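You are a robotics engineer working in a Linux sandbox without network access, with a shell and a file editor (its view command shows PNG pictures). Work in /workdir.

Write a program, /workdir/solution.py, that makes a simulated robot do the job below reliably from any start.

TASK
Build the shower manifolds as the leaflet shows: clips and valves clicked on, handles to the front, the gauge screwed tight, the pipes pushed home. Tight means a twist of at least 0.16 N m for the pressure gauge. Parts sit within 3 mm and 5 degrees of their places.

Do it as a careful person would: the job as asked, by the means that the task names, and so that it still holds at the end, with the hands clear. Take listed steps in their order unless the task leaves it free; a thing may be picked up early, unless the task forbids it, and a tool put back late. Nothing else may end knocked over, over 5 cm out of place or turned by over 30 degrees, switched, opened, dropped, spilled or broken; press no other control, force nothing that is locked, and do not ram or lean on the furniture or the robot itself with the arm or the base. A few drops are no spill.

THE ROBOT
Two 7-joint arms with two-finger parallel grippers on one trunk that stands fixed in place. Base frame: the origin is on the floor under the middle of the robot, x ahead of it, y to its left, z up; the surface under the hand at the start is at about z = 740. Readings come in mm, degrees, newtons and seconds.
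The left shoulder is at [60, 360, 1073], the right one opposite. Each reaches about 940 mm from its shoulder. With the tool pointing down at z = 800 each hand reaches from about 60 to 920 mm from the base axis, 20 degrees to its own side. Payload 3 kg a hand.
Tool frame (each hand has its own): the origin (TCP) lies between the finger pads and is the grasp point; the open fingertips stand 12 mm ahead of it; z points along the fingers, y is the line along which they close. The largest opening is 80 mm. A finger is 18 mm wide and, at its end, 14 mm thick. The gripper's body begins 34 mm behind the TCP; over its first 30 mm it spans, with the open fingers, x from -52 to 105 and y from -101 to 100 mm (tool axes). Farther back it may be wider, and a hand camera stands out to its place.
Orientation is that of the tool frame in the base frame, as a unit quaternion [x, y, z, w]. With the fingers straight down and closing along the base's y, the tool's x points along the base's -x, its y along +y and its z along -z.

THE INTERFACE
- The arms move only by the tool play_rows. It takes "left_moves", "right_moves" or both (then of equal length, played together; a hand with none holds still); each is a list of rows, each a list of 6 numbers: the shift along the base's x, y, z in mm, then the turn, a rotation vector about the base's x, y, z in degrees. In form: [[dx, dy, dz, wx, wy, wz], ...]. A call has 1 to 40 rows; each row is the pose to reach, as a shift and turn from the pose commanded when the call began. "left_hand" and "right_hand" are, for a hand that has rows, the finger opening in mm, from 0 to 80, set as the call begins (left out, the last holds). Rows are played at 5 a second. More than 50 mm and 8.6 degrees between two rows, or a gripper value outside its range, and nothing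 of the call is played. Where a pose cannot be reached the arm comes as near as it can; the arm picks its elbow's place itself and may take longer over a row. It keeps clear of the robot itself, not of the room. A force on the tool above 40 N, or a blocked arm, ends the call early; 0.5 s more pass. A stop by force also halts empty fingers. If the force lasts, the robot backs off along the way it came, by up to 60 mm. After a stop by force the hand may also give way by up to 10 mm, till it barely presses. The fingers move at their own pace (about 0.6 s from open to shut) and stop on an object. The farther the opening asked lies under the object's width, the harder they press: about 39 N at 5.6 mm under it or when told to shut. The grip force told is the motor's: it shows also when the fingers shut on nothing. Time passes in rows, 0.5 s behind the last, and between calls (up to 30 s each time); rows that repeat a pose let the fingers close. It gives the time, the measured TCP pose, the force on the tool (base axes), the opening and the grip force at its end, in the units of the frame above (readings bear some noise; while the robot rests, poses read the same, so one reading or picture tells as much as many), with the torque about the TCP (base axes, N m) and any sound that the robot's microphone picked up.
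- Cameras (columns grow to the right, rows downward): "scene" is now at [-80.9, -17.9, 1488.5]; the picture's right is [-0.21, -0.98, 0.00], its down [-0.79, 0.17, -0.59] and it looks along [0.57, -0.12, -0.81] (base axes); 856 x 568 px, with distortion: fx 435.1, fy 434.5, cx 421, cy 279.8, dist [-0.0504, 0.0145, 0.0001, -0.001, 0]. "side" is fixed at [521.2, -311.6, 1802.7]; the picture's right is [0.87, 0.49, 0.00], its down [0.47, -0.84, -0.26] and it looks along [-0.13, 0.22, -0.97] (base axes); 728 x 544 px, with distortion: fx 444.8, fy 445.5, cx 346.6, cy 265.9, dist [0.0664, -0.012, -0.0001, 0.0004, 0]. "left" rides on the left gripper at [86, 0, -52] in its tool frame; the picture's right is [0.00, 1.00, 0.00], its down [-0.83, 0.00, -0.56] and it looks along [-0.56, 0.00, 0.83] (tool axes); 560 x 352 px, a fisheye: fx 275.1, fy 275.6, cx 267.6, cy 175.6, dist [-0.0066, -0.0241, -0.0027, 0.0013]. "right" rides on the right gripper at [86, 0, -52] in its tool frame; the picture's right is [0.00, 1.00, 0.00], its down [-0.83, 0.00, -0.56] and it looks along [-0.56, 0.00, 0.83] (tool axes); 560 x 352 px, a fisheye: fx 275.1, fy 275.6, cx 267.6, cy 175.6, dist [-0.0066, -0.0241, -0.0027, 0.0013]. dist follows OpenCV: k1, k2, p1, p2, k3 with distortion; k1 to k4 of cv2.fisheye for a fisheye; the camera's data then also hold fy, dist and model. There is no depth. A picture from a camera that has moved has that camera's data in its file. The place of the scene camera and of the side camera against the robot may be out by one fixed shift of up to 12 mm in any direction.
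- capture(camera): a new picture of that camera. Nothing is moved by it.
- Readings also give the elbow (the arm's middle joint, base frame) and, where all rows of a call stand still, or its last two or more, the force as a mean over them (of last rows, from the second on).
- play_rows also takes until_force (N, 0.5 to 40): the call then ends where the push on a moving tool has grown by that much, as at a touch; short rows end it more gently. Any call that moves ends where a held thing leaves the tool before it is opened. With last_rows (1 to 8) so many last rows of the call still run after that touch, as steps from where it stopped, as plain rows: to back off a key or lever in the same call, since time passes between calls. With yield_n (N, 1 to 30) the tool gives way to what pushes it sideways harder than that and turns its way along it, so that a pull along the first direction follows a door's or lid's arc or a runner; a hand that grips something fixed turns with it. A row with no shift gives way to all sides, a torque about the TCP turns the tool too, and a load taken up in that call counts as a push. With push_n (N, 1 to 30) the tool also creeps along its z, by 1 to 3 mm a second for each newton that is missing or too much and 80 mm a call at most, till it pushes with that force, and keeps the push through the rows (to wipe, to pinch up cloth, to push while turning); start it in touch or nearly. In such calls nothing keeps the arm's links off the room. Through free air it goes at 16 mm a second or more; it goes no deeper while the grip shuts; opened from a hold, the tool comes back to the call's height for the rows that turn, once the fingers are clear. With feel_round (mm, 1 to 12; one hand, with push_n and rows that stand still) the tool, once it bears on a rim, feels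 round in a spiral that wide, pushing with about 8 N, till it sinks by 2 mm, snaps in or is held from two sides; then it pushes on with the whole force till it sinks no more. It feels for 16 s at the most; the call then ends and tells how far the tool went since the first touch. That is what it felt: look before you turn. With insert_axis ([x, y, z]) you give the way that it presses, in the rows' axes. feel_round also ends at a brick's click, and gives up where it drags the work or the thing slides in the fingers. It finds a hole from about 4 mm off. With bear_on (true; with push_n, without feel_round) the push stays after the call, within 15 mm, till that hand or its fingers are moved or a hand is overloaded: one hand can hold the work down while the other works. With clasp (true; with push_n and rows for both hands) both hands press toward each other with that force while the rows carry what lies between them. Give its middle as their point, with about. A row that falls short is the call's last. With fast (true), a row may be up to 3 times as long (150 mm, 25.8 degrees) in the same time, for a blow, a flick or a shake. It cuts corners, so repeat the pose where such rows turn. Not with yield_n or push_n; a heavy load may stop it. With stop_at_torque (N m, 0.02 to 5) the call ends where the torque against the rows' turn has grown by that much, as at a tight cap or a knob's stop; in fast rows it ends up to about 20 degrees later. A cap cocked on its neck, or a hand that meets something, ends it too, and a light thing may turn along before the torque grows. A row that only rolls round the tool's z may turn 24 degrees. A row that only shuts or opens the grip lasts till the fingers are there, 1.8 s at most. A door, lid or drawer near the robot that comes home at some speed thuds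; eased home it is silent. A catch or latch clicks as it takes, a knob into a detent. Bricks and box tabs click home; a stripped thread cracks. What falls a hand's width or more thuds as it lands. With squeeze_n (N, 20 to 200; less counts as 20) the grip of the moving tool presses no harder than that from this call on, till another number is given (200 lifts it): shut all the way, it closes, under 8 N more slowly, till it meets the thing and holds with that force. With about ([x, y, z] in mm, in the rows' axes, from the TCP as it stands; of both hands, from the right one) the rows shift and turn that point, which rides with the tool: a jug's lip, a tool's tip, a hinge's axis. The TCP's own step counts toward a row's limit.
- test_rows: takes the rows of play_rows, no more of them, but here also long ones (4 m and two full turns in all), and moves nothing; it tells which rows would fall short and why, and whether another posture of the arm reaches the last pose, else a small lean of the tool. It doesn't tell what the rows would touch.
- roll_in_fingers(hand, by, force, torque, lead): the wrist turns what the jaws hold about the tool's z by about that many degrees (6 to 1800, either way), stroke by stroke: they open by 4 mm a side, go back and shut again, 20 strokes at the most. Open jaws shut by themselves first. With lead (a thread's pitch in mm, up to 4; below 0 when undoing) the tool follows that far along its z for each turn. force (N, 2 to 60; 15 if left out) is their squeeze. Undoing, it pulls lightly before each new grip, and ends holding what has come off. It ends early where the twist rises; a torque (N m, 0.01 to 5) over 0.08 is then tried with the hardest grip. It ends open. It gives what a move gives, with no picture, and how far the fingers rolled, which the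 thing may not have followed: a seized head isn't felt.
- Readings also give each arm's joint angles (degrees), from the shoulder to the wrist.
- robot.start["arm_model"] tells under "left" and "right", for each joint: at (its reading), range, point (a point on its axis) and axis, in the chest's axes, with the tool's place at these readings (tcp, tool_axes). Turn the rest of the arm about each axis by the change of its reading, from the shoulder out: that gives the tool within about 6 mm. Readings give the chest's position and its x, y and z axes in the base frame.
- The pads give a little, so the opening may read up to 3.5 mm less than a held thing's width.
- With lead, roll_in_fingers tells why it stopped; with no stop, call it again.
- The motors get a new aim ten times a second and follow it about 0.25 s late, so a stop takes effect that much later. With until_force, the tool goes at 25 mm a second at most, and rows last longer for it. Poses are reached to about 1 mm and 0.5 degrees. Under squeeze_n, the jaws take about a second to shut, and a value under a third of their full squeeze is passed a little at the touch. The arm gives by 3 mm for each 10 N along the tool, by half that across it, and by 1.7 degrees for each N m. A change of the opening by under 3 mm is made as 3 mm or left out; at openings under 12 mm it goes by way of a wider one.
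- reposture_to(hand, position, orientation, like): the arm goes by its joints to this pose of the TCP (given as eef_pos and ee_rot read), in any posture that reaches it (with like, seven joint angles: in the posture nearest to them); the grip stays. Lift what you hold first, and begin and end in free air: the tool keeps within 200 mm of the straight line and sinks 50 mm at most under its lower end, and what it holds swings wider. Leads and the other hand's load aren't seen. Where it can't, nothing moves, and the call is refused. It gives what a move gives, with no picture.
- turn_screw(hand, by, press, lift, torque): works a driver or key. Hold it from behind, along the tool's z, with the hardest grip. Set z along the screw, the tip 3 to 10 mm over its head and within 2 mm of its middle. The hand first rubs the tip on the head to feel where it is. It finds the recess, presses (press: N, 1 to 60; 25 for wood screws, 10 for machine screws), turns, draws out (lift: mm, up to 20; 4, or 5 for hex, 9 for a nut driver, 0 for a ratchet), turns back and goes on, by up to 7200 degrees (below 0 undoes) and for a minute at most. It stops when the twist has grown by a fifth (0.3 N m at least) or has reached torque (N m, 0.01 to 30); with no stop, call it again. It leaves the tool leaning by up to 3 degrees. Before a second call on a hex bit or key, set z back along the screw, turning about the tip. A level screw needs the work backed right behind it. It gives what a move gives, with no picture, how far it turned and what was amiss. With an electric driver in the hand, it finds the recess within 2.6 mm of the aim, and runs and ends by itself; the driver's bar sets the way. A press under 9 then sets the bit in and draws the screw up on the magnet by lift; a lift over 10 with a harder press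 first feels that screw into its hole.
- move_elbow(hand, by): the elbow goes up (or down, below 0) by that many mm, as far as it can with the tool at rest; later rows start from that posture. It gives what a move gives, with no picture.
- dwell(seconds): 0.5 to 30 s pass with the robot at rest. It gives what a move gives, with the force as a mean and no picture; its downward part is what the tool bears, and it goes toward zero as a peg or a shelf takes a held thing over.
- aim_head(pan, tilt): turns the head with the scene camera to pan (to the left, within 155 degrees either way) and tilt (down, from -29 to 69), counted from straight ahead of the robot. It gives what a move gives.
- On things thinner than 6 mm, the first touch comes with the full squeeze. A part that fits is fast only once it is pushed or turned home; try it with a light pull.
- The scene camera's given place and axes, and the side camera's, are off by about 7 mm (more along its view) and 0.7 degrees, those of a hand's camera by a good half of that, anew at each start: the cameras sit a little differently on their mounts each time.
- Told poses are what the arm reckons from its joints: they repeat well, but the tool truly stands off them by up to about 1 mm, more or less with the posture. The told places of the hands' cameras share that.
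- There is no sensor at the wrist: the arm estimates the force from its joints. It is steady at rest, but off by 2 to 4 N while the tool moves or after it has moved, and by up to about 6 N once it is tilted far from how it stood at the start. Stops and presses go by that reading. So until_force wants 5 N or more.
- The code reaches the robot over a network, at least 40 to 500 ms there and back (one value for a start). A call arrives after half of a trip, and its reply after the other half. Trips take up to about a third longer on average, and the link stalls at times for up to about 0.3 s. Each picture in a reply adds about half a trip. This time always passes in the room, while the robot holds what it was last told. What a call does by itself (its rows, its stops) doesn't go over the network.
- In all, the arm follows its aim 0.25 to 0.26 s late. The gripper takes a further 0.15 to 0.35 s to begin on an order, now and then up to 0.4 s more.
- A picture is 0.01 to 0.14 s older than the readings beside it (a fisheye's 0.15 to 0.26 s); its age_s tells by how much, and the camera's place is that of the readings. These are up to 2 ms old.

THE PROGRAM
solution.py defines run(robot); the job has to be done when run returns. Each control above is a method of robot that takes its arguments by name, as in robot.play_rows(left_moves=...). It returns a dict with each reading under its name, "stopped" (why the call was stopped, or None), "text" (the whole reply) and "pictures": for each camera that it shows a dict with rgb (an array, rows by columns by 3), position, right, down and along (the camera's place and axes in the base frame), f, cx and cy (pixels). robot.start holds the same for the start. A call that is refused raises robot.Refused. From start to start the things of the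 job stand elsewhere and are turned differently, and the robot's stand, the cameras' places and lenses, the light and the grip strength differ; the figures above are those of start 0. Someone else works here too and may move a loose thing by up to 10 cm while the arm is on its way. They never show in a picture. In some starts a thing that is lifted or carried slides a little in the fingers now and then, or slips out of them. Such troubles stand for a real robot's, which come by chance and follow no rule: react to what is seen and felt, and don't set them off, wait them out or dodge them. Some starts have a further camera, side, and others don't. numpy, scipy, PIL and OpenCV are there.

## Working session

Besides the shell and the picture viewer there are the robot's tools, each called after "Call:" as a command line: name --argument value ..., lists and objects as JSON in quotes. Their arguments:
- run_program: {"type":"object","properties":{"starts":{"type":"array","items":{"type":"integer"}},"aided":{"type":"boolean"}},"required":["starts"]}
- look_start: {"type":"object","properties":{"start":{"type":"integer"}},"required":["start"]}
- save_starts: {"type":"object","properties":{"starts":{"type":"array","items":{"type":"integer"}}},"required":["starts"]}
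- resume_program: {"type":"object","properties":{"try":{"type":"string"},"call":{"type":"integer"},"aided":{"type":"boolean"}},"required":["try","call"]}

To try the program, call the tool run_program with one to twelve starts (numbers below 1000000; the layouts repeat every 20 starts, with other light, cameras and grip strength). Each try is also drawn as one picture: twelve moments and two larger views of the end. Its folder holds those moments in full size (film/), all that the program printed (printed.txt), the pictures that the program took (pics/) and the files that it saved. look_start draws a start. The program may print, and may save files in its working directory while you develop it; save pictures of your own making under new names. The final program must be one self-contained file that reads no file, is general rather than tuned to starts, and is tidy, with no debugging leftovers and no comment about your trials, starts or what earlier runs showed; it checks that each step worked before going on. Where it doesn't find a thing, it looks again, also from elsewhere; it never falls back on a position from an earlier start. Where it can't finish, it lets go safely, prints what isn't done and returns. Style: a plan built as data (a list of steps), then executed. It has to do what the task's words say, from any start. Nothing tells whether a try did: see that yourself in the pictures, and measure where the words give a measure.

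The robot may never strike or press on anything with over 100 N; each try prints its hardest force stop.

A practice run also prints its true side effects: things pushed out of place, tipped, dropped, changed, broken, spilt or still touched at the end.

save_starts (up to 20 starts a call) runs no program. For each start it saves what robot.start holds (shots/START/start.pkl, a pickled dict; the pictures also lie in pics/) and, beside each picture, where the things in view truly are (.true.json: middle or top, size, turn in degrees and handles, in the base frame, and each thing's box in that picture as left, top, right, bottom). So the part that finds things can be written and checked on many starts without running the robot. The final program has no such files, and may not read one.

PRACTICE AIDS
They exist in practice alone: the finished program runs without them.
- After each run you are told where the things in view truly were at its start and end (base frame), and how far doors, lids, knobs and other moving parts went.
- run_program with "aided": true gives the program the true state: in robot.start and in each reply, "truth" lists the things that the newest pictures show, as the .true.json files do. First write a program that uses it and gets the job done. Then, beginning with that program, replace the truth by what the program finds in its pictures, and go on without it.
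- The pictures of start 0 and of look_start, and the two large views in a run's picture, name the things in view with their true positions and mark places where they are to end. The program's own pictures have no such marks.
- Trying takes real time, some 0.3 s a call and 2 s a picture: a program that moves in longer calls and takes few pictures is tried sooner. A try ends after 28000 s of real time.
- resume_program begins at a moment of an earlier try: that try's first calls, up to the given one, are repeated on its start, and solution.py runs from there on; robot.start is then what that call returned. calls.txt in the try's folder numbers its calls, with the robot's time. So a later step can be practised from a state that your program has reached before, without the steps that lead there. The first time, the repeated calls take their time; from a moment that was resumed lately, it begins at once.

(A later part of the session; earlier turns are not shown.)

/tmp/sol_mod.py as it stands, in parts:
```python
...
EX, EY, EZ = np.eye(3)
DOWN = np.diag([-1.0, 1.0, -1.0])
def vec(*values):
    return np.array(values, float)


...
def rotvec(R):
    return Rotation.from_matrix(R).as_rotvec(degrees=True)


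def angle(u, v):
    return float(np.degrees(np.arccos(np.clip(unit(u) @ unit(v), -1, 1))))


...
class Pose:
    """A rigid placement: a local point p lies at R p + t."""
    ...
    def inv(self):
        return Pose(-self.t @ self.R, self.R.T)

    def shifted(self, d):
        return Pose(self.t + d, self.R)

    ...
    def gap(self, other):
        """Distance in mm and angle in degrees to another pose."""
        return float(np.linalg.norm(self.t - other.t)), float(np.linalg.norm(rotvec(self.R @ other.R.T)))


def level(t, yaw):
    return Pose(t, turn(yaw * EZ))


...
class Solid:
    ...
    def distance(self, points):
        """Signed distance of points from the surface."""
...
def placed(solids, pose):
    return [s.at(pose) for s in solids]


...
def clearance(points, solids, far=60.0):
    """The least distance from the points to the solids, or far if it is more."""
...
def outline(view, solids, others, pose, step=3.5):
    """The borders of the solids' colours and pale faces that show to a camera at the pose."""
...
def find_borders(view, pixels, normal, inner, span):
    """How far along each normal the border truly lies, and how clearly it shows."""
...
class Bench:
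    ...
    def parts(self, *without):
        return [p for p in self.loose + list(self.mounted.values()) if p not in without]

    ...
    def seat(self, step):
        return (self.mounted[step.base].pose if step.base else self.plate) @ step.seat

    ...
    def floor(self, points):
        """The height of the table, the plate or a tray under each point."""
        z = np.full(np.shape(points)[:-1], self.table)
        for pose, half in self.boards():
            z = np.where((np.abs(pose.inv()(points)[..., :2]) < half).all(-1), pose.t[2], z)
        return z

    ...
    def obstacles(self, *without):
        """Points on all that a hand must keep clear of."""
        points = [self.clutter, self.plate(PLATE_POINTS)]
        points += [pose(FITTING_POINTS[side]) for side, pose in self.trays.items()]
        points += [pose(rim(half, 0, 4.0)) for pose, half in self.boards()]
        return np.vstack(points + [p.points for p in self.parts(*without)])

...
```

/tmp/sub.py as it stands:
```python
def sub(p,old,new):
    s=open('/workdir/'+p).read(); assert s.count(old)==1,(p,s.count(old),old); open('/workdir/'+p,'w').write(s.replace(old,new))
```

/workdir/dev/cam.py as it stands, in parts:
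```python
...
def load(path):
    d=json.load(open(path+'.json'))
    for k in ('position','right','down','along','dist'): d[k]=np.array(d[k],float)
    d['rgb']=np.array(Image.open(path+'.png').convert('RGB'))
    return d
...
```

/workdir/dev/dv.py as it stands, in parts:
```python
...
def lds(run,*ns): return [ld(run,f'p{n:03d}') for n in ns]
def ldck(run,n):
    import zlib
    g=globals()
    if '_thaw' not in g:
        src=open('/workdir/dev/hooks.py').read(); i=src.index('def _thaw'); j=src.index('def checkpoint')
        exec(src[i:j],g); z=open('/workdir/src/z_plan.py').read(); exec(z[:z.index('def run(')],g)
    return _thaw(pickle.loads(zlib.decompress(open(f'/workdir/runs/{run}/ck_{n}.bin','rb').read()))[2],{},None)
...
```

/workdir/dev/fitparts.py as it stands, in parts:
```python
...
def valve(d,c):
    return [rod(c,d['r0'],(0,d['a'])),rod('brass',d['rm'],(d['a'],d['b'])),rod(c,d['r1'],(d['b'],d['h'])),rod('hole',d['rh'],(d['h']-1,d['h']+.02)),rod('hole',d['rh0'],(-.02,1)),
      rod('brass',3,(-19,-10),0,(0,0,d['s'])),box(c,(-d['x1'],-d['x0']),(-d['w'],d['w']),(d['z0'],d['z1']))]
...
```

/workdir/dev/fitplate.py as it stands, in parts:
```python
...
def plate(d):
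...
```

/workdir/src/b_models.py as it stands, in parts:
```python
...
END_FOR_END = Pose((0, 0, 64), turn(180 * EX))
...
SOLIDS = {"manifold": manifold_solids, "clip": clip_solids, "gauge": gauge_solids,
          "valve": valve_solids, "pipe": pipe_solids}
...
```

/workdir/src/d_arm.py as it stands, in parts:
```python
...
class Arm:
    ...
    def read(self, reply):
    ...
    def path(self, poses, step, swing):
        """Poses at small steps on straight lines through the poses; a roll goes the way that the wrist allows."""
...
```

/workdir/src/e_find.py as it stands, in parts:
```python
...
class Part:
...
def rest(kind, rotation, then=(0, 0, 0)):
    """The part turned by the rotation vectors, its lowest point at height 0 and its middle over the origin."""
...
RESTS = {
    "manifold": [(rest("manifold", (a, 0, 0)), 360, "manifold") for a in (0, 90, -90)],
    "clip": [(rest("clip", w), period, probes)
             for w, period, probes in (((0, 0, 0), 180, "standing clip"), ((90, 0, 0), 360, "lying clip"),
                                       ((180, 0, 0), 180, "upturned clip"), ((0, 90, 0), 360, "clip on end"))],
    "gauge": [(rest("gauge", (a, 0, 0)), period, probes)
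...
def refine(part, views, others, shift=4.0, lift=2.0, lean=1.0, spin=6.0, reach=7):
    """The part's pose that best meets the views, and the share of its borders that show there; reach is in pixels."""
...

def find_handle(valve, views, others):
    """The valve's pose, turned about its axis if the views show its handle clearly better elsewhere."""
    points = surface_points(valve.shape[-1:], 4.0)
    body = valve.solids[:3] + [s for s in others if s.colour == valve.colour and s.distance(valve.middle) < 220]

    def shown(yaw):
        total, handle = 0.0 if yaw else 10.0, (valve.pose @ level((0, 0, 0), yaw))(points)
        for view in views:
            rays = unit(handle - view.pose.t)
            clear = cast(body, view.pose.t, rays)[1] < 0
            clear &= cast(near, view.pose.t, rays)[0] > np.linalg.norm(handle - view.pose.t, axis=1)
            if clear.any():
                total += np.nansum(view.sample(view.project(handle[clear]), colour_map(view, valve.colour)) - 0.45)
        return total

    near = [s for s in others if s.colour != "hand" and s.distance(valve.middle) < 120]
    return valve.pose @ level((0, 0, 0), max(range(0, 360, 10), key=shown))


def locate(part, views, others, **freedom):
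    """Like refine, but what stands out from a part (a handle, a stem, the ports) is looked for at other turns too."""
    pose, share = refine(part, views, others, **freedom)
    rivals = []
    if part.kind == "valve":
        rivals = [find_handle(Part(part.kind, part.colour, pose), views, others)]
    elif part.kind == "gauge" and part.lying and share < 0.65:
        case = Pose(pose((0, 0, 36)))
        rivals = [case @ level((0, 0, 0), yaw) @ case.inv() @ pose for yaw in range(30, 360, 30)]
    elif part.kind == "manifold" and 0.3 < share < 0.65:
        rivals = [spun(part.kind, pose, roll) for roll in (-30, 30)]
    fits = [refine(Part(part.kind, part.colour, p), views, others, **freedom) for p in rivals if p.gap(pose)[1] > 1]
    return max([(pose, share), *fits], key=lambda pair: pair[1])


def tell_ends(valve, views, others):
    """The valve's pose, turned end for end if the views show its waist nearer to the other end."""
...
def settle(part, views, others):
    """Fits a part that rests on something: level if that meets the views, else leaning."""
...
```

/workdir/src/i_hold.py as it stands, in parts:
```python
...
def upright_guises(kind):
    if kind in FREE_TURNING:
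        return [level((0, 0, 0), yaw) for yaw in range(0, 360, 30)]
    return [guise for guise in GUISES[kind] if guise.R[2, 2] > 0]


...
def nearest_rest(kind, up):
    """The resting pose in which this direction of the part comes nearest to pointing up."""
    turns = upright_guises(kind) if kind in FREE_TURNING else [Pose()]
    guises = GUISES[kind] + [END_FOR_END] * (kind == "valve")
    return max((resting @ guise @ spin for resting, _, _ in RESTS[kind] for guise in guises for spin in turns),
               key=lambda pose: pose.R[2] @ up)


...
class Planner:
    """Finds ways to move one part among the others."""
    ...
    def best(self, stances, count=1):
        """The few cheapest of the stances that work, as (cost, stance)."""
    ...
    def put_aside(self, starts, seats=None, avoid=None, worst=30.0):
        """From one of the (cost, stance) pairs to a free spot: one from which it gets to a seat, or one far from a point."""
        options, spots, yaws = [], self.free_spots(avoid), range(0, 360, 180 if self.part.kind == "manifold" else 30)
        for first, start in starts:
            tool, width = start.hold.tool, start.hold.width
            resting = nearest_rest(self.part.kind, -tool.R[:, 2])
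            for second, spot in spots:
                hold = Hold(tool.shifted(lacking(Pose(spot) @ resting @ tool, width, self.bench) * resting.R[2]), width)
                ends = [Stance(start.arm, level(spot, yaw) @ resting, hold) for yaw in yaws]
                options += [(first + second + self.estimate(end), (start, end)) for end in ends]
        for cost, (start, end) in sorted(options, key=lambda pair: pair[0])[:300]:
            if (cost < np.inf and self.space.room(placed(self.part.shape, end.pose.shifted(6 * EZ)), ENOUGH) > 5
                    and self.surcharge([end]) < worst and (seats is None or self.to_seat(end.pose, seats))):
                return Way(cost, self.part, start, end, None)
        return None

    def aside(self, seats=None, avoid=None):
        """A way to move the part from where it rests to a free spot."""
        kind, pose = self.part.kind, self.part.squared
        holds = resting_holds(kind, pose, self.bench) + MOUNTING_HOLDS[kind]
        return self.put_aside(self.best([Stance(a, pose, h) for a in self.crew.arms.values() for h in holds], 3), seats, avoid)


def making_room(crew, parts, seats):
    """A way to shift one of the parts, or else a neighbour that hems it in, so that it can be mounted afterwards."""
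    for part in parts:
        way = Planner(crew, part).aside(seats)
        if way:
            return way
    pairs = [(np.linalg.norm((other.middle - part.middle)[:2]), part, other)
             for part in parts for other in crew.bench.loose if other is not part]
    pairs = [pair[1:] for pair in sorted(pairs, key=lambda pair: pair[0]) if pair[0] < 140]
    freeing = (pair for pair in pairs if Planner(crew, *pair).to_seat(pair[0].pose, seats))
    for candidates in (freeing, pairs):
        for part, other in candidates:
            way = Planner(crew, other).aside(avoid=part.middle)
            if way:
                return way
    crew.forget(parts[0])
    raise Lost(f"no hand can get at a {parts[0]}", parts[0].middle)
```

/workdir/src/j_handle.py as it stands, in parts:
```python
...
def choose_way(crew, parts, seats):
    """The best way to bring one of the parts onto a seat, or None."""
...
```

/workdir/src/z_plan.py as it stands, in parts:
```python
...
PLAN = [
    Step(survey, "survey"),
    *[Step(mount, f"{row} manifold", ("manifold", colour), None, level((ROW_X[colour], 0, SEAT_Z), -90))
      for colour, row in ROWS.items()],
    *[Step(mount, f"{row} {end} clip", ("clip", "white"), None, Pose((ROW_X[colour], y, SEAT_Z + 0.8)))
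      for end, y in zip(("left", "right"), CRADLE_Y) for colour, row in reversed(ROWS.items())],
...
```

View /tmp/a.png

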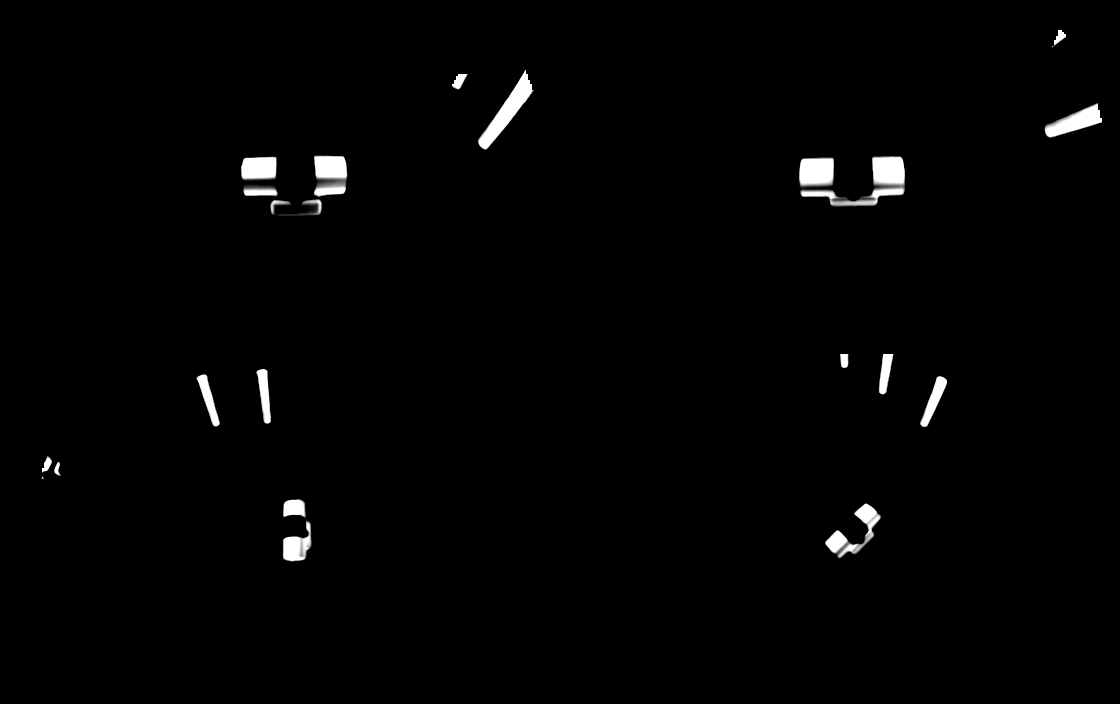

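```bash
cd /workdir && ls dev; grep -n "picture" runs/039_start505/log.txt | head -20 | cut -c1-60; cat dev/ev.sh; ls runs | cut -c1-3 | uniq -c | tail -12; ls runs/039_start505 | grep -v pkl
```

```text
all.sh
base.py
cal_004_start15_r.pkl
cal_004_start7_l.pkl
cal_004_start7_r.pkl
cam.py
dv.py
e1.py
e10.py
e11.py
e12.py
e13.py
e14.py
e15.py
e16.py
e2.py
e3.py
e4.py
e5.py
e6.py
e7.py
e8.py
e9.py
ed.py
ev.sh
final.sh
final_v1.py
fitfing.py
fitparts.py
fitplate.py
hooks.py
lg.sh
mk.sh
mv.sh
sheet.py
stub.py
sum.sh
t1.py
t2.py
tbloom.py
tclip.py
tdet.py
telbow.py
tend.py
tgrip.py
tseat.py
tslide.py
ttray.py
tvalve.py
tyaw.py
1:== checkpoint 1 call 0 picture 0 real 0 cpu 0
5:  [5.2] R picture p001 off [-0.2  0.3 -0.6] bias [-0.5  1.
7:  [8.1] R picture p002 off [-0.4 -0.2  0.4] bias [-0.7  1.
9:  [10.9] R picture p003 off [ 0.3 -0.3 -0.3] bias [-0.7  1
11:  [13.6] R picture p004 off [ 0.2 -0.2  0.8] bias [-0.6  
13:  [18.6] R picture p005 off [-0.6  1.3 -0.3] bias [-0.6  
17:  [23.9] R picture p006 off [ 0.  -1.2  0. ] bias [-0.7  
19:  [26.7] R picture p007 off [0.3 0.4 0.3] bias [-0.7  1.4
21:  [29.5] R picture p008 off [ 0.5 -0.4 -0.6] bias [-0.7  
25:  [39.7] L picture p009 off [-0.3 -0.4 -0.1] bias [ 1.3 -
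27:  [42.5] L picture p010 off [0.4 0.2 0.2] bias [ 1.3 -0.2
29:  [45.3] L picture p011 off [ 0.2  0.4 -0.5] bias [ 1.7 -
31:  [48.0] L picture p012 off [-0.4  0.1  1.2] bias [ 1.7 -
33:  [53.1] L picture p013 off [ 0.2 -0.5 -0.6] bias [ 1.7 -
37:  [57.8] L picture p014 off [-0.7  0.1 -0.3] bias [-0.7  
39:  [60.7] L picture p015 off [0.4 0.1 0.4] bias [-0.7  1.8
41:  [63.5] L picture p016 off [ 0.5 -0.3 -0.1] bias [-0.7  
44:  [71.5] L picture p017 off [-0.7  0.4 -0.2] bias [-0.7  
46:  [74.4] L picture p018 off [ 0.7  0.3 -0.6] bias [-0.7  
48:  [77.8] L picture p019 off [-0.1 -0.6  1. ] bias [-0.7  
#!/bin/bash
# ev.sh run: events of a run
grep -vE "picture|checkpoint|^  loose" /workdir/runs/$1/log.txt | grep -E "^##|way|pick|found|FORCE|TROUBLE|gone|grip|meet|slid|hand': 0\.0|sits|touch|SLIP|heard|waist|examine|felt|firmer" | sed -E 's/ err \[[^]]*\]//; s/ q \[[^]]*\]//; s/stopped in row//' | tr -s ' ' | cut -c1-190
     10 030
     10 031
     10 032
      2 033
      1 034
      1 035
      1 036
     11 037
      1 038
     10 039
      1 stu
      1 tmp
calls.txt
ck_1.bin
ck_10.bin
ck_11.bin
ck_12.bin
ck_13.bin
ck_14.bin
ck_15.bin
ck_16.bin
ck_17.bin
ck_18.bin
ck_19.bin
ck_2.bin
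ck_20.bin
ck_3.bin
ck_4.bin
ck_5.bin
ck_6.bin
ck_7.bin
ck_8.bin
ck_9.bin
film
film.png
log.txt
pics
printed.txt
solution.py
```

```bash
cd /workdir && cat > dev/thandle.py <<'E'
exec(open('/workdir/dev/dv.py').read())
import sys,re,time
log=lambda *a:None
old_find=find_handle; old_locate=locate
def new_find(valve, views, others):
    near = [s for s in others if s.distance(valve.middle) < 120]
    def shown(yaw):
        total, solids = 0.0 if yaw else 3.0, placed(valve.shape, valve.pose @ level((0, 0, 0), yaw))
        for view in views:
            borders = outline(view, solids[-1:], solids[:-1] + near + view.blockers, view.pose)
            if len(borders.u):
                offset, weight = find_borders(view, borders.pixels, borders.normal, borders.inner, 3)
                total += np.sum(weight * np.exp(-(offset / 2.5) ** 2) - 0.3)
        return total
    return valve.pose @ level((0, 0, 0), max(range(0, 360, 10), key=shown))
def new_locate(part,views,others,**fr):
    pose, share = refine(part, views, others, **fr)
    r=new_find(Part(part.kind, part.colour, pose), views, others)
    if r.gap(pose)[1]>1:
        p2,s2=refine(Part(part.kind, part.colour, r), views, others, **fr)
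        if s2>share-0.1: return p2,s2
    return pose,share
res={'old':[], 'new':[]}; T={'old':0,'new':0}
for run in sorted(glob.glob('/workdir/runs/03[0179]_start*'))[int(sys.argv[1])::2]:
    run=os.path.basename(run)
    try: b=ldck(run,2).bench
    except Exception as e: print(run,e); continue
    vs=lds(run,6,7,8)
    for p in b.loose:
        if p.kind!='valve' or (not p.lying and np.random.rand()<0.6): continue
        o=b.solids(p)
        for views in (vs,vs[1:2]):
          for yaw in (0,70,180,-70):
            line=[]
            for k,f in (('old',old_locate),('new',new_locate)):
                t=time.time(); pose,share=f(Part(p.kind,p.colour,p.pose@level((0,0,0),yaw)),views,o,lift=0.6,lean=0.5); T[k]+=time.time()-t
                e=angle(pose.R[:,0],p.pose.R[:,0]); res[k].append((len(views),p.lying,e)); line.append((round(e),round(share,2)))
            if line[1][0]>12 and (len(views)==3 or yaw==0): print(run,p,p.lying,len(views),yaw,line)
for k,r in res.items():
    r=np.array(r); print(k,round(T[k]),[(n,l,int(((r[:,0]==n)&(r[:,1]==l)&(r[:,2]>12)).sum()),int(((r[:,0]==n)&(r[:,1]==l)).sum())) for n in (3,1) for l in (0,1)])
E
export OMP_NUM_THREADS=1; (python3 dev/thandle.py 0 > /tmp/h0.txt 2>&1 & python3 dev/thandle.py 1 > /tmp/h1.txt 2>&1; wait); tail -n 25 /tmp/h0.txt /tmp/h1.txt
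```

```text
==> /tmp/h0.txt <==
039_start505 blue valve True 3 0 [(0, 0.81), (27, 0.85)]
039_start505 blue valve True 3 70 [(0, 0.81), (27, 0.86)]
039_start505 blue valve True 3 180 [(180, 0.65), (27, 0.85)]
039_start505 blue valve True 3 -70 [(0, 0.81), (27, 0.85)]
039_start505 blue valve True 1 0 [(0, 0.81), (28, 0.85)]
039_start509 blue valve True 3 0 [(1, 0.84), (13, 0.87)]
039_start509 blue valve True 3 -70 [(1, 0.83), (13, 0.86)]
old 25 [(3, 0, 3, 112), (3, 1, 7, 52), (1, 0, 4, 112), (1, 1, 8, 52)]
new 45 [(3, 0, 0, 112), (3, 1, 7, 52), (1, 0, 1, 112), (1, 1, 7, 52)]

==> /tmp/h1.txt <==
old 31 [(3, 0, 0, 148), (3, 1, 2, 48), (1, 0, 0, 148), (1, 1, 2, 48)]
new 55 [(3, 0, 0, 148), (3, 1, 0, 48), (1, 0, 1, 148), (1, 1, 2, 48)]
```

```bash
cd /workdir && python3 - <<'E'
exec(open('/tmp/sub.py').read())
f='src/e_find.py'
s=open('/workdir/'+f).read()
i=s.index('def find_handle'); j=s.index('def locate')
s=s[:i]+'''def find_handle(valve, views, others):
    """The valve's pose, turned about its axis to where the borders of its handle show best."""
    near = [s for s in others if s.distance(valve.middle) < 120]

    def shown(yaw):
        total, solids = 0.0 if yaw else 3.0, placed(valve.shape, valve.pose @ level((0, 0, 0), yaw))
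        for view in views:
            borders = outline(view, solids[-1:], solids[:-1] + near + view.blockers, view.pose)
            if len(borders.u):
                offset, weight = find_borders(view, borders.pixels, borders.normal, borders.inner, 3)
                total += np.sum(weight * np.exp(-(offset / 2.5) ** 2) - 0.3)
        return total

    return valve.pose @ level((0, 0, 0), max(range(0, 360, 10), key=shown))


'''+s[j:]
open('/workdir/'+f,'w').write(s)
sub(f,'''    return max([(pose, share), *fits], key=lambda pair: pair[1])
''','''    best = max(fits, key=lambda pair: pair[1], default=(pose, share))
    return best if best[1] > share - 0.1 * (part.kind == "valve") else (pose, share)
''')
E
sed -n 1,60p src/g_move.py; sed -n 1,40p dev/hooks.py | head -5; grep -n "def _thaw" -A28 dev/hooks.py; cat dev/e15.py
```

```text
# ---------------------------------------------------------------- moving about

MARGIN = 14.0


class Space:
    """The room that one hand has, with the part that it holds."""

    def __init__(self, bench, points):
        self.bench, self.points = bench, points

    def room(self, solids, far=25.0):
        """The least gap between the solids and anything else."""
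        corners = np.vstack([s.corners() for s in solids])
        lo, hi = corners.min(0) - far, corners.max(0) + far
        near = self.points[self.points[:, 2] > lo[2]]
        near = near[((near > lo) & (near < hi)).all(1)]
        gap = min(far, float((corners[:, 2] - self.bench.floor(corners)).min()) + 3)
        return clearance(near, solids, gap) if len(near) else gap


def outfit(pose, opening, part=None, grip=None):
    """The solids of a hand at a pose, with those of the part in it."""
    return placed(hand_solids(opening), pose) + (placed(part.shape, pose @ grip) if part else [])


def raised(pose, height):
    return Pose((pose.t[0], pose.t[1], max(height, pose.t[2])), pose.R)


def backed(tool, distance):
    return tool.shifted(-distance * tool.R[:, 2])


def facing(yaw, tilt=0.0):
    """A tool that points down, turned by yaw and leaning by tilt with its camera up."""
    return turn(yaw * EZ) @ turn(tilt * EY) @ DOWN


class Crew:
    """The robot with its two arms at the bench."""

    def __init__(self, robot):
        self.robot, self.bench = robot, None
        self.arms = {side: Arm(robot, side) for side in ("left", "right")}
        self.done, self.sought, self.failed = set(), None, []

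    def other(self, arm):
        return self.arms["left" if arm.side == "right" else "right"]

    def nearest(self, point):
        return self.arms["left" if point[1] > 0 else "right"]

    def forget(self, part):
        """Takes the part off the bench's lists; if it was mounted, its step is to be done again."""
        if part.step:
            del self.bench.mounted[part.step.name]
            self.done.discard(part.step.name)
            part.step = None
        else:
import pickle as _pk, time as _tm
np.set_printoptions(precision=1,suppress=True,linewidth=200)
_LOG=open('log.txt','w'); _N=[0]
def log(*a): print(*a,file=_LOG,flush=True)
def note_move(a,opt):
32:def _thaw(f,memo,robot):
33-    t=f[0]
34-    if t=='R': return robot
35-    if t=='S': return next(s for s in PLAN if s.name==f[1])
36-    if t=='M': return memo[f[1]]
37-    if t=='O':
38-        o=memo[f[1]]=object.__new__(globals()[f[2]])
39-        for k,v in f[3].items(): o.__dict__[k]=_thaw(v,memo,robot)
40-        return o
41-    if t=='L': return [_thaw(v,memo,robot) for v in f[1]]
42-    if t=='T': return tuple(_thaw(v,memo,robot) for v in f[1])
43-    if t=='D': return {_thaw(k,memo,robot):_thaw(v,memo,robot) for k,v in f[1]}
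44-    return f[1]
45-def checkpoint(crew,name):
46-    import zlib
47-    n=crew.robot.n; log(f'== checkpoint {name} call {n} picture {_N[0]} real {_tm.time()-_T0:.0f} cpu {_tm.process_time():.0f}')
48-    open(f'ck_{name}.bin','wb').write(zlib.compress(_pk.dumps((n,_N[0],_freeze(crew,{})))))
49-_RESUME=None; _T0=_tm.time(); _CK=[0]; _STOP=None
50-def resumed(robot):
51-    if not _RESUME: return None
52-    import zlib,base64
53-    n,_N[0],f=_pk.loads(zlib.decompress(base64.b64decode(_RESUME))); robot.n=n
54-    crew=_thaw(f,{},robot)
55-    for a in crew.arms.values():
56-        a.reply={'clock':0}
57-        if f'{a.side}_eef_pos' in robot.start: a.read(robot.start)
58-    return crew
59-def dev_start(robot):
60-    robot=_Count(robot); return resumed(robot) or Crew(robot)

_run=run
def run(robot):
    global dev_start
    crew=dev_start(robot); b=crew.bench
    for p in b.parts(): p.shape=SOLIDS[p.kind](p.colour)
    dev_start=lambda r:crew
    _run(robot)
```

```bash
cd /workdir && cat > /tmp/t1.py <<'E'
exec(open('/workdir/dev/dv.py').read())
import time
crew=ldck('039_start505',14); b=crew.bench
valve=[p for p in b.loose if p.kind=='valve'][0]
vs=lds('039_start505',59,60)
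print(settle(valve,vs,b.solids(valve)),valve.pose.R[:,0],valve.pose.R[:,2],valve.middle); valve.pose=tell_ends(valve,vs,b.solids(valve)); valve.examined=True
step=[s for s in PLAN if s.name=='blue valve 3'][0]
seats=[b.seat(step)]
p0=valve.pose
for yaw in range(-40,181,20):
  for flip in (Pose(),END_FOR_END):
    valve.pose=p0@level((0,0,0),yaw*np.sign((p0.R[:,1])[2])*-1)@flip; b.loose=[p for p in b.loose if p is not valve]+[valve]
    t=time.time(); w=choose_way(crew,[valve],seats); how='mount'
    if not w:
        how='aside'
        try: w=making_room(crew,[valve],seats)
        except Trouble as e: how='NONE'
    print(yaw,'handle',-valve.pose.R[:,0],how,w and (str(w.part),round(w.cost)),round(time.time()-t,1))
E
python3 /tmp/t1.py
```

```text
0.7027823691460054 [-0.01  0.61  0.79] [1.   0.   0.01] [ 389.81 -421.39  764.61]
  waist 0.89
-40 handle [ 0.01  0.04 -1.  ] NONE None 0.4
-40 handle [ 0.01  0.04 -1.  ] mount ('blue valve', 134) 0.2
-20 handle [ 0.01 -0.31 -0.95] NONE None 0.9
-20 handle [ 0.01 -0.31 -0.95] mount ('blue valve', 136) 0.2
0 handle [ 0.01 -0.61 -0.79] aside ('blue valve', 50) 0.7
0 handle [ 0.01 -0.61 -0.79] mount ('blue valve', 136) 0.2
20 handle [ 0.01 -0.85 -0.53] aside ('blue valve', 44) 0.6
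20 handle [ 0.01 -0.85 -0.53] mount ('blue valve', 136) 0.2
40 handle [ 0.   -0.98 -0.21] mount ('blue valve', 199) 0.3
40 handle [ 0.   -0.98 -0.21] mount ('blue valve', 151) 0.3
60 handle [ 0.   -0.99  0.14] mount ('blue valve', 197) 0.3
60 handle [ 0.   -0.99  0.14] mount ('blue valve', 163) 0.6
80 handle [-0.   -0.88  0.47] NONE None 0.5
80 handle [-0.   -0.88  0.47] mount ('blue valve', 158) 0.3
100 handle [-0.01 -0.67  0.74] NONE None 0.5
100 handle [-0.01 -0.67  0.74] mount ('blue valve', 137) 0.3
120 handle [-0.01 -0.38  0.93] NONE None 0.5
120 handle [-0.01 -0.38  0.93] mount ('blue valve', 137) 0.2
140 handle [-0.01 -0.04  1.  ] NONE None 0.5
140 handle [-0.01 -0.04  1.  ] mount ('blue valve', 140) 0.2
160 handle [-0.01  0.31  0.95] NONE None 0.4
160 handle [-0.01  0.31  0.95] mount ('blue valve', 142) 0.3
180 handle [-0.01  0.61  0.79] NONE None 0.5
180 handle [-0.01  0.61  0.79] mount ('blue valve', 136) 0.2
```

```bash
cd /workdir && python3 - <<'E'
exec(open('/tmp/sub.py').read())
f='src/i_hold.py'
sub(f,'''            resting = nearest_rest(self.part.kind, -tool.R[:, 2])
''','''            resting = nearest_rest(self.part.kind, -tool.R[:, 2])
            if angle(resting.R @ tool.R[:, 2], -EZ) > 40:
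                resting = rest(self.part.kind, rotvec(DOWN @ tool.R.T))
''')
sub(f,'''            way = Planner(crew, other).aside(avoid=part.middle)
            if way:
                return way
''','''            way = Planner(crew, other).aside(avoid=part.middle)
            if way:
                return way
    for part in parts:
        way = Planner(crew, part).aside(avoid=part.middle)
        if way:
            return way
''')
E
python3 /tmp/t1.py | awk 'NR%2==1' 
cat > dev/tplan.py <<'E'
exec(open('/workdir/dev/dv.py').read())
import sys,re,time
log=lambda *a:None
rng=np.random.default_rng(int(sys.argv[1])); t0=time.time(); out=[]
runs=sorted(glob.glob('/workdir/runs/03[0179]_start*'))
while time.time()-t0<float(sys.argv[2]):
    run=os.path.basename(rng.choice(runs))
    cks=re.findall(r'== checkpoint (\d+) .*\n## (.*)',open(f'/workdir/runs/{run}/log.txt').read())
    n,name=cks[rng.integers(len(cks))]
    crew=ldck(run,n); step=[s for s in PLAN if s.name==name][0]
    if not step.sort or crew.bench is None or name in crew.bench.mounted: continue
    b=crew.bench; kind=step.sort[0]
    if step.base and step.base not in b.mounted: continue
    for p in b.parts(): p.shape=SOLIDS[p.kind](p.colour)
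    b.loose=[p for p in b.loose if p.sort!=step.sort]; obst=b.obstacles()
    home=b.trays['left' if kind in('clip','manifold') else 'right'].t
    for _ in range(100):
        u=rng.random(); c=(1-u)*home+u*b.seat(step).t+rng.normal(0,1,3)*vec(70,60,0)
        r=RESTS[kind][rng.integers(len(RESTS[kind]))][0]
        if kind=='valve' and rng.random()<0.5: r=rest('valve',(0,0,18),(90,0,0)) if rng.random()<0.5 else rest('valve',(0,0,-18),(-90,0,0))
        pose=level((c[0],c[1],b.table),rng.uniform(0,360))@r
        part=Part(*step.sort,pose); z=b.floor(part.points).max(); part.pose=pose.shifted((z-b.table)*EZ)
        if b.floor(part.middle)<z-0.1: continue
        if clearance(obst[obst[:,2]>z+0.5],part.solids)>0.5: break
    else: continue
    part.examined=True; b.loose.append(part)
    seats=[b.seat(step)@g for g in upright_guises(kind)]
    t=time.time(); w=choose_way(crew,[part],seats); how='mount'
    if not w:
        try: w=making_room(crew,[part],seats); how='aside' if w.part is part else 'neighbour'
        except Trouble as e: how='NONE'
    out.append((run,n,name,kind,how,b.plate.inv()(part.middle),part.pose.t,part.pose.R,time.time()-t))
pickle.dump(out,open(f'/tmp/plan{sys.argv[1]}.pkl','wb'))
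E
export OMP_NUM_THREADS=1; (python3 dev/tplan.py 0 400 & python3 dev/tplan.py 1 400; wait); cat > /tmp/pl.py <<'E'
import pickle,collections,numpy as np,sys
np.set_printoptions(precision=1,suppress=True)
o=sum((pickle.load(open(f'/tmp/plan{i}.pkl','rb')) for i in sys.argv[1:]),[])
print(len(o),sorted(collections.Counter((r[3],r[4]) for r in o).items()),max(r[-1] for r in o))
for r in sorted((r for r in o if r[4]=='NONE'),key=lambda r:r[3])[:60]: print(r[0][4:],r[1],r[2],r[5].round(),r[7][2])
E
python3 /tmp/pl.py 0 1
```

```text
0.7027823691460054 [-0.01  0.61  0.79] [1.   0.   0.01] [ 389.81 -421.39  764.61]
-40 handle [ 0.01  0.04 -1.  ] aside ('blue valve', 44) 0.8
-20 handle [ 0.01 -0.31 -0.95] aside ('blue valve', 44) 0.7
0 handle [ 0.01 -0.61 -0.79] aside ('blue valve', 50) 0.8
20 handle [ 0.01 -0.85 -0.53] aside ('blue valve', 44) 0.7
40 handle [ 0.   -0.98 -0.21] mount ('blue valve', 199) 0.3
60 handle [ 0.   -0.99  0.14] mount ('blue valve', 197) 0.3
80 handle [-0.   -0.88  0.47] aside ('blue valve', 64) 1.0
100 handle [-0.01 -0.67  0.74] aside ('blue valve', 47) 1.0
120 handle [-0.01 -0.38  0.93] aside ('blue valve', 47) 0.9
140 handle [-0.01 -0.04  1.  ] aside ('blue valve', 50) 0.8
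160 handle [-0.01  0.31  0.95] aside ('blue valve', 49) 0.8
180 handle [-0.01  0.61  0.79] aside ('blue valve', 44) 0.8
642 [(('clip', 'NONE'), 21), (('clip', 'aside'), 37), (('clip', 'mount'), 81), (('gauge', 'NONE'), 3), (('gauge', 'aside'), 2), (('gauge', 'mount'), 19), (('gauge', 'neighbour'), 13), (('manifold', 'NONE'), 9), (('manifold', 'aside'), 3), (('manifold', 'mount'), 71), (('manifold', 'neighbour'), 10), (('pipe', 'NONE'), 14), (('pipe', 'aside'), 3), (('pipe', 'mount'), 149), (('pipe', 'neighbour'), 5), (('valve', 'NONE'), 20), (('valve', 'aside'), 42), (('valve', 'mount'), 123), (('valve', 'neighbour'), 17)] 125.00838470458984
start410 7 hot right clip [ 3. 27.  7.] [0. 1. 0.]
start502 7 hot right clip [170.  56.  20.] [-1.  0.  0.]
start414 7 cold right clip [-84.  40.  18.] [0. 0. 1.]
start403 6 hot left clip [170. 125.  12.] [0. 0. 1.]
start310 5 hot left clip [172. 163.  12.] [0. 0. 1.]
start417 6 cold right clip [-100.   22.   26.] [-1.  0.  0.]
start306 7 hot right clip [ 33. 144.   7.] [0. 1. 0.]
start419 5 hot left clip [-5. 55.  7.] [0. 1. 0.]
start313 7 hot right clip [ 9. 16. 26.] [-1.  0.  0.]
start318 4 cold left clip [-25. 125.  26.] [-1.  0.  0.]
start505 4 cold left clip [-17.  61.  26.] [-1.  0.  0.]
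start414 8 hot right clip [145. 133.   1.] [0. 1. 0.]
start417 7 hot right clip [ -0. -50.  12.] [ 0.  0. -1.]
start508 7 cold right clip [-19. 155.   7.] [0. 1. 0.]
start418 4 cold left clip [ 2. 34. 12.] [ 0.  0. -1.]
start311 6 cold right clip [-27. 125.  25.] [-1.  0.  0.]
start417 5 hot left clip [153. 147.   1.] [0. 1. 0.]
start509 4 cold left clip [  5. 120.   7.] [0. 1. 0.]
start308 8 hot right clip [ 8. 28. 18.] [0. 0. 1.]
start504 6 cold right clip [-41. 152.  26.] [-1.  0.  0.]
start309 8 hot right clip [140.  24.  11.] [0. 0. 1.]
start315 8 gauge [147. -66.  19.] [0. 1. 0.]
start317 8 gauge [  7. -47.  24.] [0.  0.9 0.5]
start316 8 gauge [  4. -94.  24.] [0.  0.9 0.5]
start507 3 cold manifold [-79. -48.  15.] [ 0. -1.  0.]
start403 3 hot manifold [ 32. -44.  15.] [ 0. -1.  0.]
start412 3 hot manifold [-32. -42.  15.] [ 0. -1.  0.]
start507 2 hot manifold [81. 58. 15.] [ 0. -1.  0.]
start417 2 hot manifold [126. -17.   9.] [0. 0. 1.]
start508 3 cold manifold [104.  -8.  15.] [0. 0. 1.]
start508 2 hot manifold [243. -57.   9.] [0. 1. 0.]
start301 3 cold manifold [-10.  79.  15.] [0. 0. 1.]
start311 2 hot manifold [139.  52.   8.] [0. 0. 1.]
start306 18 blue pipe 1 [   7. -190.    2.] [0. 1. 0.]
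start403 17 red pipe 2 [ 100. -113.    8.] [0. 1. 0.]
start415 20 blue pipe 3 [  5. -50.   8.] [0. 1. 0.]
start508 16 red pipe 1 [ 103. -124.    8.] [0. 1. 0.]
start306 21 blue pipe 3 [-86. -24.  45.] [0. 0. 1.]
start415 19 blue pipe 2 [  -4. -188.    2.] [0. 1. 0.]
start504 16 red pipe 1 [-76. -23.   8.] [0. 1. 0.]
start413 20 blue pipe 3 [  95. -260.   14.] [0. 1. 0.]
start419 19 blue pipe 3 [ 33. -28.  45.] [0. 0. 1.]
start300 17 blue pipe 1 [ 143. -265.   14.] [0. 1. 0.]
start508 18 blue pipe 1 [2. 4. 8.] [0. 1. 0.]
start413 17 red pipe 2 [ 149. -100.    2.] [0. 1. 0.]
start316 17 blue pipe 1 [-138.  -94.    2.] [0. 1. 0.]
start314 15 red pipe 1 [ 103. -114.    8.] [0. 1. 0.]
start312 13 blue valve 3 [ 13. -71.  13.] [0.3 1.  0. ]
start410 14 blue valve 2 [  2. -46.  13.] [0.3 1.  0. ]
start509 10 red valve 1 [ 1. 38. 13.] [0.3 1.  0. ]
start313 14 blue valve 3 [  6. -36.  13.] [0.3 1.  0. ]
start413 10 red valve 2 [145. -18.   7.] [0.3 1.  0. ]
start308 12 blue valve 1 [-10. -11.  13.] [0.3 1.  0. ]
start507 9 red valve 1 [ 147. -123.    7.] [ 0.3 -1.   0. ]
start500 9 red valve 1 [150. -83.   7.] [0.3 1.  0. ]
start317 12 blue valve 2 [  8. -45.  13.] [0.3 1.  0. ]
start500 11 blue valve 1 [  -2. -125.   13.] [0.3 1.  0. ]
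start313 13 blue valve 2 [-103.  -50.   13.] [0.3 1.  0. ]
start403 11 red valve 2 [108. -61.  13.] [0.3 1.  0. ]
start310 14 blue valve 3 [ -3. -92.  13.] [0.3 1.  0. ]
```

```bash
cd /workdir && python3 - <<'E'
exec(open('/workdir/dev/dv.py').read())
import re
for run in sorted(glob.glob('/workdir/runs/0[23]*_start*')):
    try: L=open(run+'/log.txt').read().split('\n')
    except: continue
    name=os.path.basename(run)
    if not any('TROUBLE' in l and 'slipped' in l for l in L): continue
    cks=sorted(int(os.path.basename(f)[3:-4]) for f in glob.glob(run+'/ck_*.bin'))
    try: b=ldck(name,cks[-1]).bench
    except Exception as e: continue
    for i,l in enumerate(L):
        if 'TROUBLE' in l and 'slipped' in l:
            kind=re.search(r'the (.*) slipped',l).group(1)
            f=next((m for m in L[i:] if m.startswith('  found '+kind)),None)
            at=next((m for m in L[i::-1] if ' at [' in m),None)
            P=lambda s:b.plate.inv()(np.array(re.search(r'\[([-\d. ]+)\]',s).group(1).split(),float)).round()
            print(name,kind,'hand',P(at[at.index(' at ['):]),'landed',f and P(f))
E
```

```text
022_start100 blue valve hand [-120. -378.  149.] landed [ -83. -475.   13.]
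022_start109 red manifold hand [-25. 388.  67.] landed [ -9. 387.  26.]
022_start109 blue valve hand [-120. -327.   52.] landed [-103. -313.   18.]
022_start111 blue valve hand [-124. -394.  148.] landed None
022_start112 red manifold hand [56. 16. 54.] landed [56. -1. 24.]
024_start217 red manifold hand [  0. 335. 111.] landed [  8. 438.  16.]
030_start302 clip hand [-24. 129.  90.] landed [ 28. 167.   7.]
030_start302 blue valve hand [-139. -400.   96.] landed [-139. -402.   38.]
030_start306 red valve hand [ -45. -345.   95.] landed [ -46. -346.   38.]
030_start306 blue pipe hand [   4. -306.  211.] landed [  17. -359.   51.]
031_start310 blue valve hand [-113. -271.  148.] landed [-111. -384.   18.]
031_start313 blue valve hand [  58. -345.  179.] landed [  74. -412.   38.]
037_start403 red manifold hand [ -8. 398.  65.] landed [  9. 398.  27.]
037_start410 red valve hand [ -22. -226.  164.] landed [ -44. -289.   38.]
037_start410 blue valve hand [-134. -372.  149.] landed [-140. -403.   38.]
037_start410 blue valve hand [-141. -404.   96.] landed [-139. -404.   38.]
037_start411 red valve hand [  22. -111.  163.] landed [ -11. -213.   13.]
037_start412 red manifold hand [ 44. 209.  97.] landed None
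037_start413 blue valve hand [-130. -208.  148.] landed [-110. -307.   18.]
037_start415 gauge hand [   1. -282.  158.] landed [ -10. -336.   37.]
037_start417 blue valve hand [ -97. -340.  164.] landed [ -39. -389.   32.]
038_start412 red valve hand [ -53. -360.   95.] landed [ -52. -360.   37.]
038_start412 red valve hand [ -16. -240.  163.] landed [ -35. -297.   37.]
039_start504 red valve hand [ -43. -304.  163.] landed [ -91. -376.   19.]
039_start507 red valve hand [ -66. -276.   95.] landed [ -45. -228.   12.]
039_start509 gauge hand [ -57. -421.   74.] landed [ -58. -422.   35.]
```

```bash
cd /workdir && sed -n 60,140p src/g_move.py; sed -n 60,232p src/d_arm.py
```

```text
        else:
            self.bench.loose.remove(part)

    def space(self, arm):
        mate = self.other(arm)
        hand = surface_points(outfit(mate.pose, mate.opening, mate.part, mate.grip), 9.0)
        return Space(self.bench, np.vstack([self.bench.obstacles(), hand]))

    def park(self, arm, work=None):
        """Takes the hand out to its side, well away from the plate and from where the other hand is to work."""
        x, y, _ = self.bench.plate.t
        out = np.clip(400 + (y if work is None else work[1]) * arm.outward, 470 + y * arm.outward, 760)
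        aside = Pose((np.clip(x - 30, 430, 520), out * arm.outward, self.bench.table + 250), DOWN)
        miss = (arm.goal.t - aside.t) * vec(1, arm.goal.t[1] * arm.outward < out, 1)
        if np.linalg.norm(miss) > 30:
            self.fly(arm, aside)

    def travel(self, arm, target, opening=None, onward=50.0):
        """Goes to the target, with the other hand out of the way unless it holds something."""
        if not self.other(arm).part:
            self.park(self.other(arm), target.t)
        self.sought = (arm, target)
        self.fly(arm, target, opening, onward)

    def fly(self, arm, target, opening=None, onward=0.0):
        """Up as far as needed, across and down to the target; if need be by a detour, on which the posture may change.

        onward is how far the tool must be free to go on along its fingers from there.
        """
        space, start, width = self.space(arm), arm.goal, max(arm.opening, opening or 0)
        beyond = backed(target, -onward)

        def free(poses):
            return all(space.room(outfit(pose, width, arm.part, arm.grip), MARGIN) >= MARGIN for pose in poses)

        def leg(a, b):
            for height in np.arange(max(a.t[2], b.t[2]), self.bench.table + 460, 15):
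                ends = [raised(a, height), raised(b, height)]
                if free(arm.path(ends, 18, 9)):
                    return ends
            raise Trouble(f"no free way for the {arm.side} hand")

        def pruned(*poses):
            return [p for before, p in zip((arm.goal, *poses), poses) if max(p.gap(before)) > 0.5] or poses[-1:]

        route = pruned(*leg(start, target), target)
        if not arm.can_follow(*route, beyond):
            first, second = arm.at_ease(start), arm.at_ease(target)
            out, across, back = leg(start, first), leg(first, second), leg(second, target)
            route = pruned(*out, *across, *back, target)
            if not arm.can_follow(*route, beyond):
                height = max(across[0].t[2] + 60, self.bench.table + 280)
                arm.move(*pruned(*out, raised(first, height)))
                if arm.pose.t[2] < height - 40 and not free(arm.sweep(raised(second, height))):
                    raise Trouble(f"the {arm.side} arm has no room to change its posture")
                arm.reposture(raised(second, height))
                route = pruned(*back, target)
        why = arm.move(*route, opening=opening)
        if why == "short" and arm.pose.gap(target)[0] < 25:
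            why = arm.move(target)
        if why:
            raise Trouble(f"the {arm.side} arm stopped on its way ({why})")

    def glance(self, arm, spot, distance, yaw, tilt):
        """A picture of the spot; yaw counts toward the robot's middle."""
        space = Space(self.bench, self.bench.obstacles())
        for farther, more in ((0, 0), (0, 12), (0, -12), (60, 0), (0, 24), (60, 12), (60, -12)):
            pose = arm.viewpoint(spot, distance + farther, -arm.outward * yaw, tilt + more)
            if arm.kin.solve(pose) is not None and space.room(outfit(pose, 80)) > 15:
                self.travel(arm, pose, opening=80, onward=0.0)
                return [arm.look()]
        log("  no viewpoint", spot, distance, yaw, tilt)  #DEV
        return []

    def look_round(self, arm, spot, ways):
        return [view for way in ways for view in self.glance(arm, spot, *way)]


            q = np.clip(q, lo, hi)
            tool, points, axes = self.forward(q)
            miss = np.concatenate([pose.t - tool.t, 4 * rotvec(pose.R @ tool.R.T)])
            if np.linalg.norm(miss) < 1:
                return q
            J = np.vstack([np.radians(np.cross(axes, tool.t - points).T), 4 * axes.T])
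            freedom = vec(1, 1, 0.15, 1, 1, 1, 1)
            for _ in range(2):
                step = freedom * (J.T @ np.linalg.solve((J * freedom) @ J.T + 0.02 * np.eye(6), miss))
                freedom[((q <= lo) & (step < 0)) | ((q >= hi) & (step > 0))] = 1e-4
            q = q + step * min(1.0, 20 / np.abs(step).max())
        return None


class Arm:
    """One arm. Poses are those of the tool as its own camera places it among the things."""

    def __init__(self, robot, side):
        self.robot, self.side = robot, side
        self.kin = Kinematics(robot.start, side)
        self.outward = 1.0 if side == "left" else -1.0
        self.mount, self.shift, self.bias = Pose(), np.zeros(3), np.zeros(3)
        self.part, self.hold, self.grip, self.doubt = None, None, None, 1.0
        self.looks, self.clicks, self.pops = 0, 0, 0
        self.read(robot.start)
        self.aim = self.reading

    def read(self, reply):
        def get(name):
            return np.array(reply[f"{self.side}_{name}"], float)

        self.reading = Pose(get("eef_pos"), Rotation.from_quat(get("ee_rot")).as_matrix())
        self.force, self.torque = get("force"), get("wrist_torque")  #DEV
        self.joints, self.opening, self.reply = get("joint angles"), float(get("opening")), reply
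        self.listen(reply)
        if self.part and self.opening < self.hold.narrowest:
            part, self.part, self.aim = self.part, None, self.reading
            note_move(self, "SLIP")  #DEV
            raise Lost(f"the {part} slipped out of the fingers", self.pose.t)

    def listen(self, reply):
        sounds = " ".join(line for line in reply["text"].splitlines() if line.startswith("heard"))
        self.clicks += "snap" in sounds or "click" in sounds
        self.pops += "pop" in sounds

    @property
    def pose(self):
        return self.reading.shifted(self.bias)

    @property
    def goal(self):
        return self.aim.shifted(self.bias)

    def path(self, poses, step, swing):
        """Poses at small steps on straight lines through the poses; a roll goes the way that the wrist allows."""
        def divided(start, d, w):
            n = int(np.ceil(max(np.linalg.norm(d) / step, np.linalg.norm(w) / swing, 1) - 1e-3))
            return [start.nudged(np.concatenate([d, w]) * i / n) for i in range(1, n + 1)]

        steps = poses[:1]
        for last, target in zip(poses, poses[1:]):
            w = rotvec(target.R @ last.R.T)
            joints = self.kin.solve(self.kin.eased(target)) if np.linalg.norm(w) > 100 else None
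            if joints is not None:
                roll = (w @ last.R[:, 2]) * (self.kin.forward(self.joints)[2][6] @ self.reading.R[:, 2])
                if abs(self.joints[6] + roll - joints[6]) > 200:
                    w = w - 360 * unit(w)
            for pose in map(self.kin.eased, divided(last, target.t - last.t, w)):
                steps += divided(steps[-1], pose.t - steps[-1].t, rotvec(pose.R @ steps[-1].R.T))
        return steps[1:]

    def rows(self, poses):
        """Rows for poses, with the turn carried on smoothly past half a circle."""
        rows, before = [], np.zeros(3)
        for p in poses:
            w = rotvec(p.R @ self.goal.R.T)
            before = min((w, w - 360 * unit(w)), key=lambda c: np.linalg.norm(c - before))
            rows.append([round(float(c), 3) for c in (*(p.t - self.goal.t), *before)])
        return rows

    def move(self, *targets, step=40.0, swing=8.0, rest=1, opening=None, **options):
        """Goes through the targets in straight lines. Returns why it stopped early, or None."""
        poses = self.path([self.goal, *(targets or [self.goal])], step, swing)
        poses += poses[-1:] * rest
        if opening is not None:
            options[f"{self.side}_hand"] = float(np.clip(opening, 0, 80))
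        while poses:
            batch, poses = poses[:40], poses[40:]
            self.read(self.robot.play_rows(**{f"{self.side}_moves": self.rows(batch)}, **options))
            self.aim = batch[-1].shifted(-self.bias)
            note_move(self, options)  #DEV
            off, turned = self.reading.gap(self.aim)
            if self.reply["stopped"] or {"push_n", "yield_n"} & set(options) or off > 3 or turned > 2.5:
                self.aim = self.reading
                return self.reply["stopped"] or (None if {"push_n", "yield_n"} & set(options) else "short")
        return None

    def withdraw(self, shift):
        """Moves away by the shift, also where a push was still on."""
        target = self.pose.shifted(shift)
        if self.move(target, step=20) and self.pose.gap(target)[0] > 6:
            self.move(target, step=20)

    def take(self, part, hold, doubt=1.0):
        """Shuts the fingers on the part; doubt scales how far it may sit from where the hold has it."""
        if self.move(opening=0, rest=0):
            self.move(opening=0, rest=0)
        if not hold.narrowest < self.opening < hold.width + 3:
            self.move(opening=hold.opening, rest=0)
            raise Lost(f"the fingers missed the {part}", self.pose.t)
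        self.part, self.hold, self.grip, self.doubt = part, hold, hold.tool.inv(), doubt

    def release(self):
        self.part = None
        self.move(opening=self.hold.opening, rest=0)

    def can_follow(self, *targets):
        rows = self.rows(self.path([self.goal, *targets], 120, 25))
        if len(rows) > 40:
            return False
        reply = self.robot.test_rows(**{f"{self.side}_moves": rows})
        if "short" in reply["text"]: log("  test", self.side, reply["text"][:400])  #DEV
        return "short" not in reply["text"]

    def sweep(self, pose):
        """The poses that the tool passes when all joints turn evenly toward this one."""
        joints = self.kin.solve(pose)
        return [] if joints is None else [self.kin.forward(q)[0] for q in np.linspace(self.joints, joints, 30)[2:]]

    def reposture(self, pose):
        """Goes to the pose by the joints, if it can into the posture with the elbow up."""
        joints, target = self.kin.solve(pose), pose.shifted(-self.bias)
        orientation = Rotation.from_matrix(target.R).as_quat().tolist()
        for posture in ([] if joints is None else [{"like": joints.tolist()}]) + [{}]:
            try:
                self.read(self.robot.reposture_to(hand=self.side, position=target.t.tolist(), orientation=orientation, **posture))
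            except self.robot.Refused:
                log("  reposture refused", posture)  #DEV
                continue
            self.aim = self.reading
            note_move(self, {"reposture": posture})  #DEV
            return
        raise Trouble(f"the {self.side} arm cannot change its posture")

    def look(self):
        """A picture from this hand's camera, taken while the tool is free."""
        reply = self.robot.capture(camera=self.side)
        self.listen(reply)
        self.truth = reply.get("truth")  #DEV
        picture = dict(reply["pictures"][self.side])
        picture["position"] = np.asarray(picture["position"]) + self.shift
        view = View(picture, self.mount)
        view.tool = view.told @ CAMERA.inv()
        view.blockers = placed(hand_solids(self.opening, 1.5)[:5], view.tool)
        self.looks += 1
        self.bias += (view.tool.t - self.reading.t - self.bias) / min(self.looks, 8)
        note_view(self, view)  #DEV
        self.aim = view.tool.shifted(-self.bias)
        return view

    def at_ease(self, pose):
        """The pose, moved toward or away from the shoulder to where the wrist can turn freely."""
        out = (pose.t - self.kin.shoulder) * vec(1, 1, 0)
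        return pose.shifted(unit(out) * np.clip(np.linalg.norm(out), 430, 620) - out)

    def viewpoint(self, spot, distance, yaw, tilt):
        """The tool pose at which the camera looks at the spot; tilt 34 looks straight down."""
        R = turn(yaw * EZ) @ turn(tilt * EY) @ DOWN
        return Pose(spot - R @ CAMERA((0, 0, distance)), R)
```

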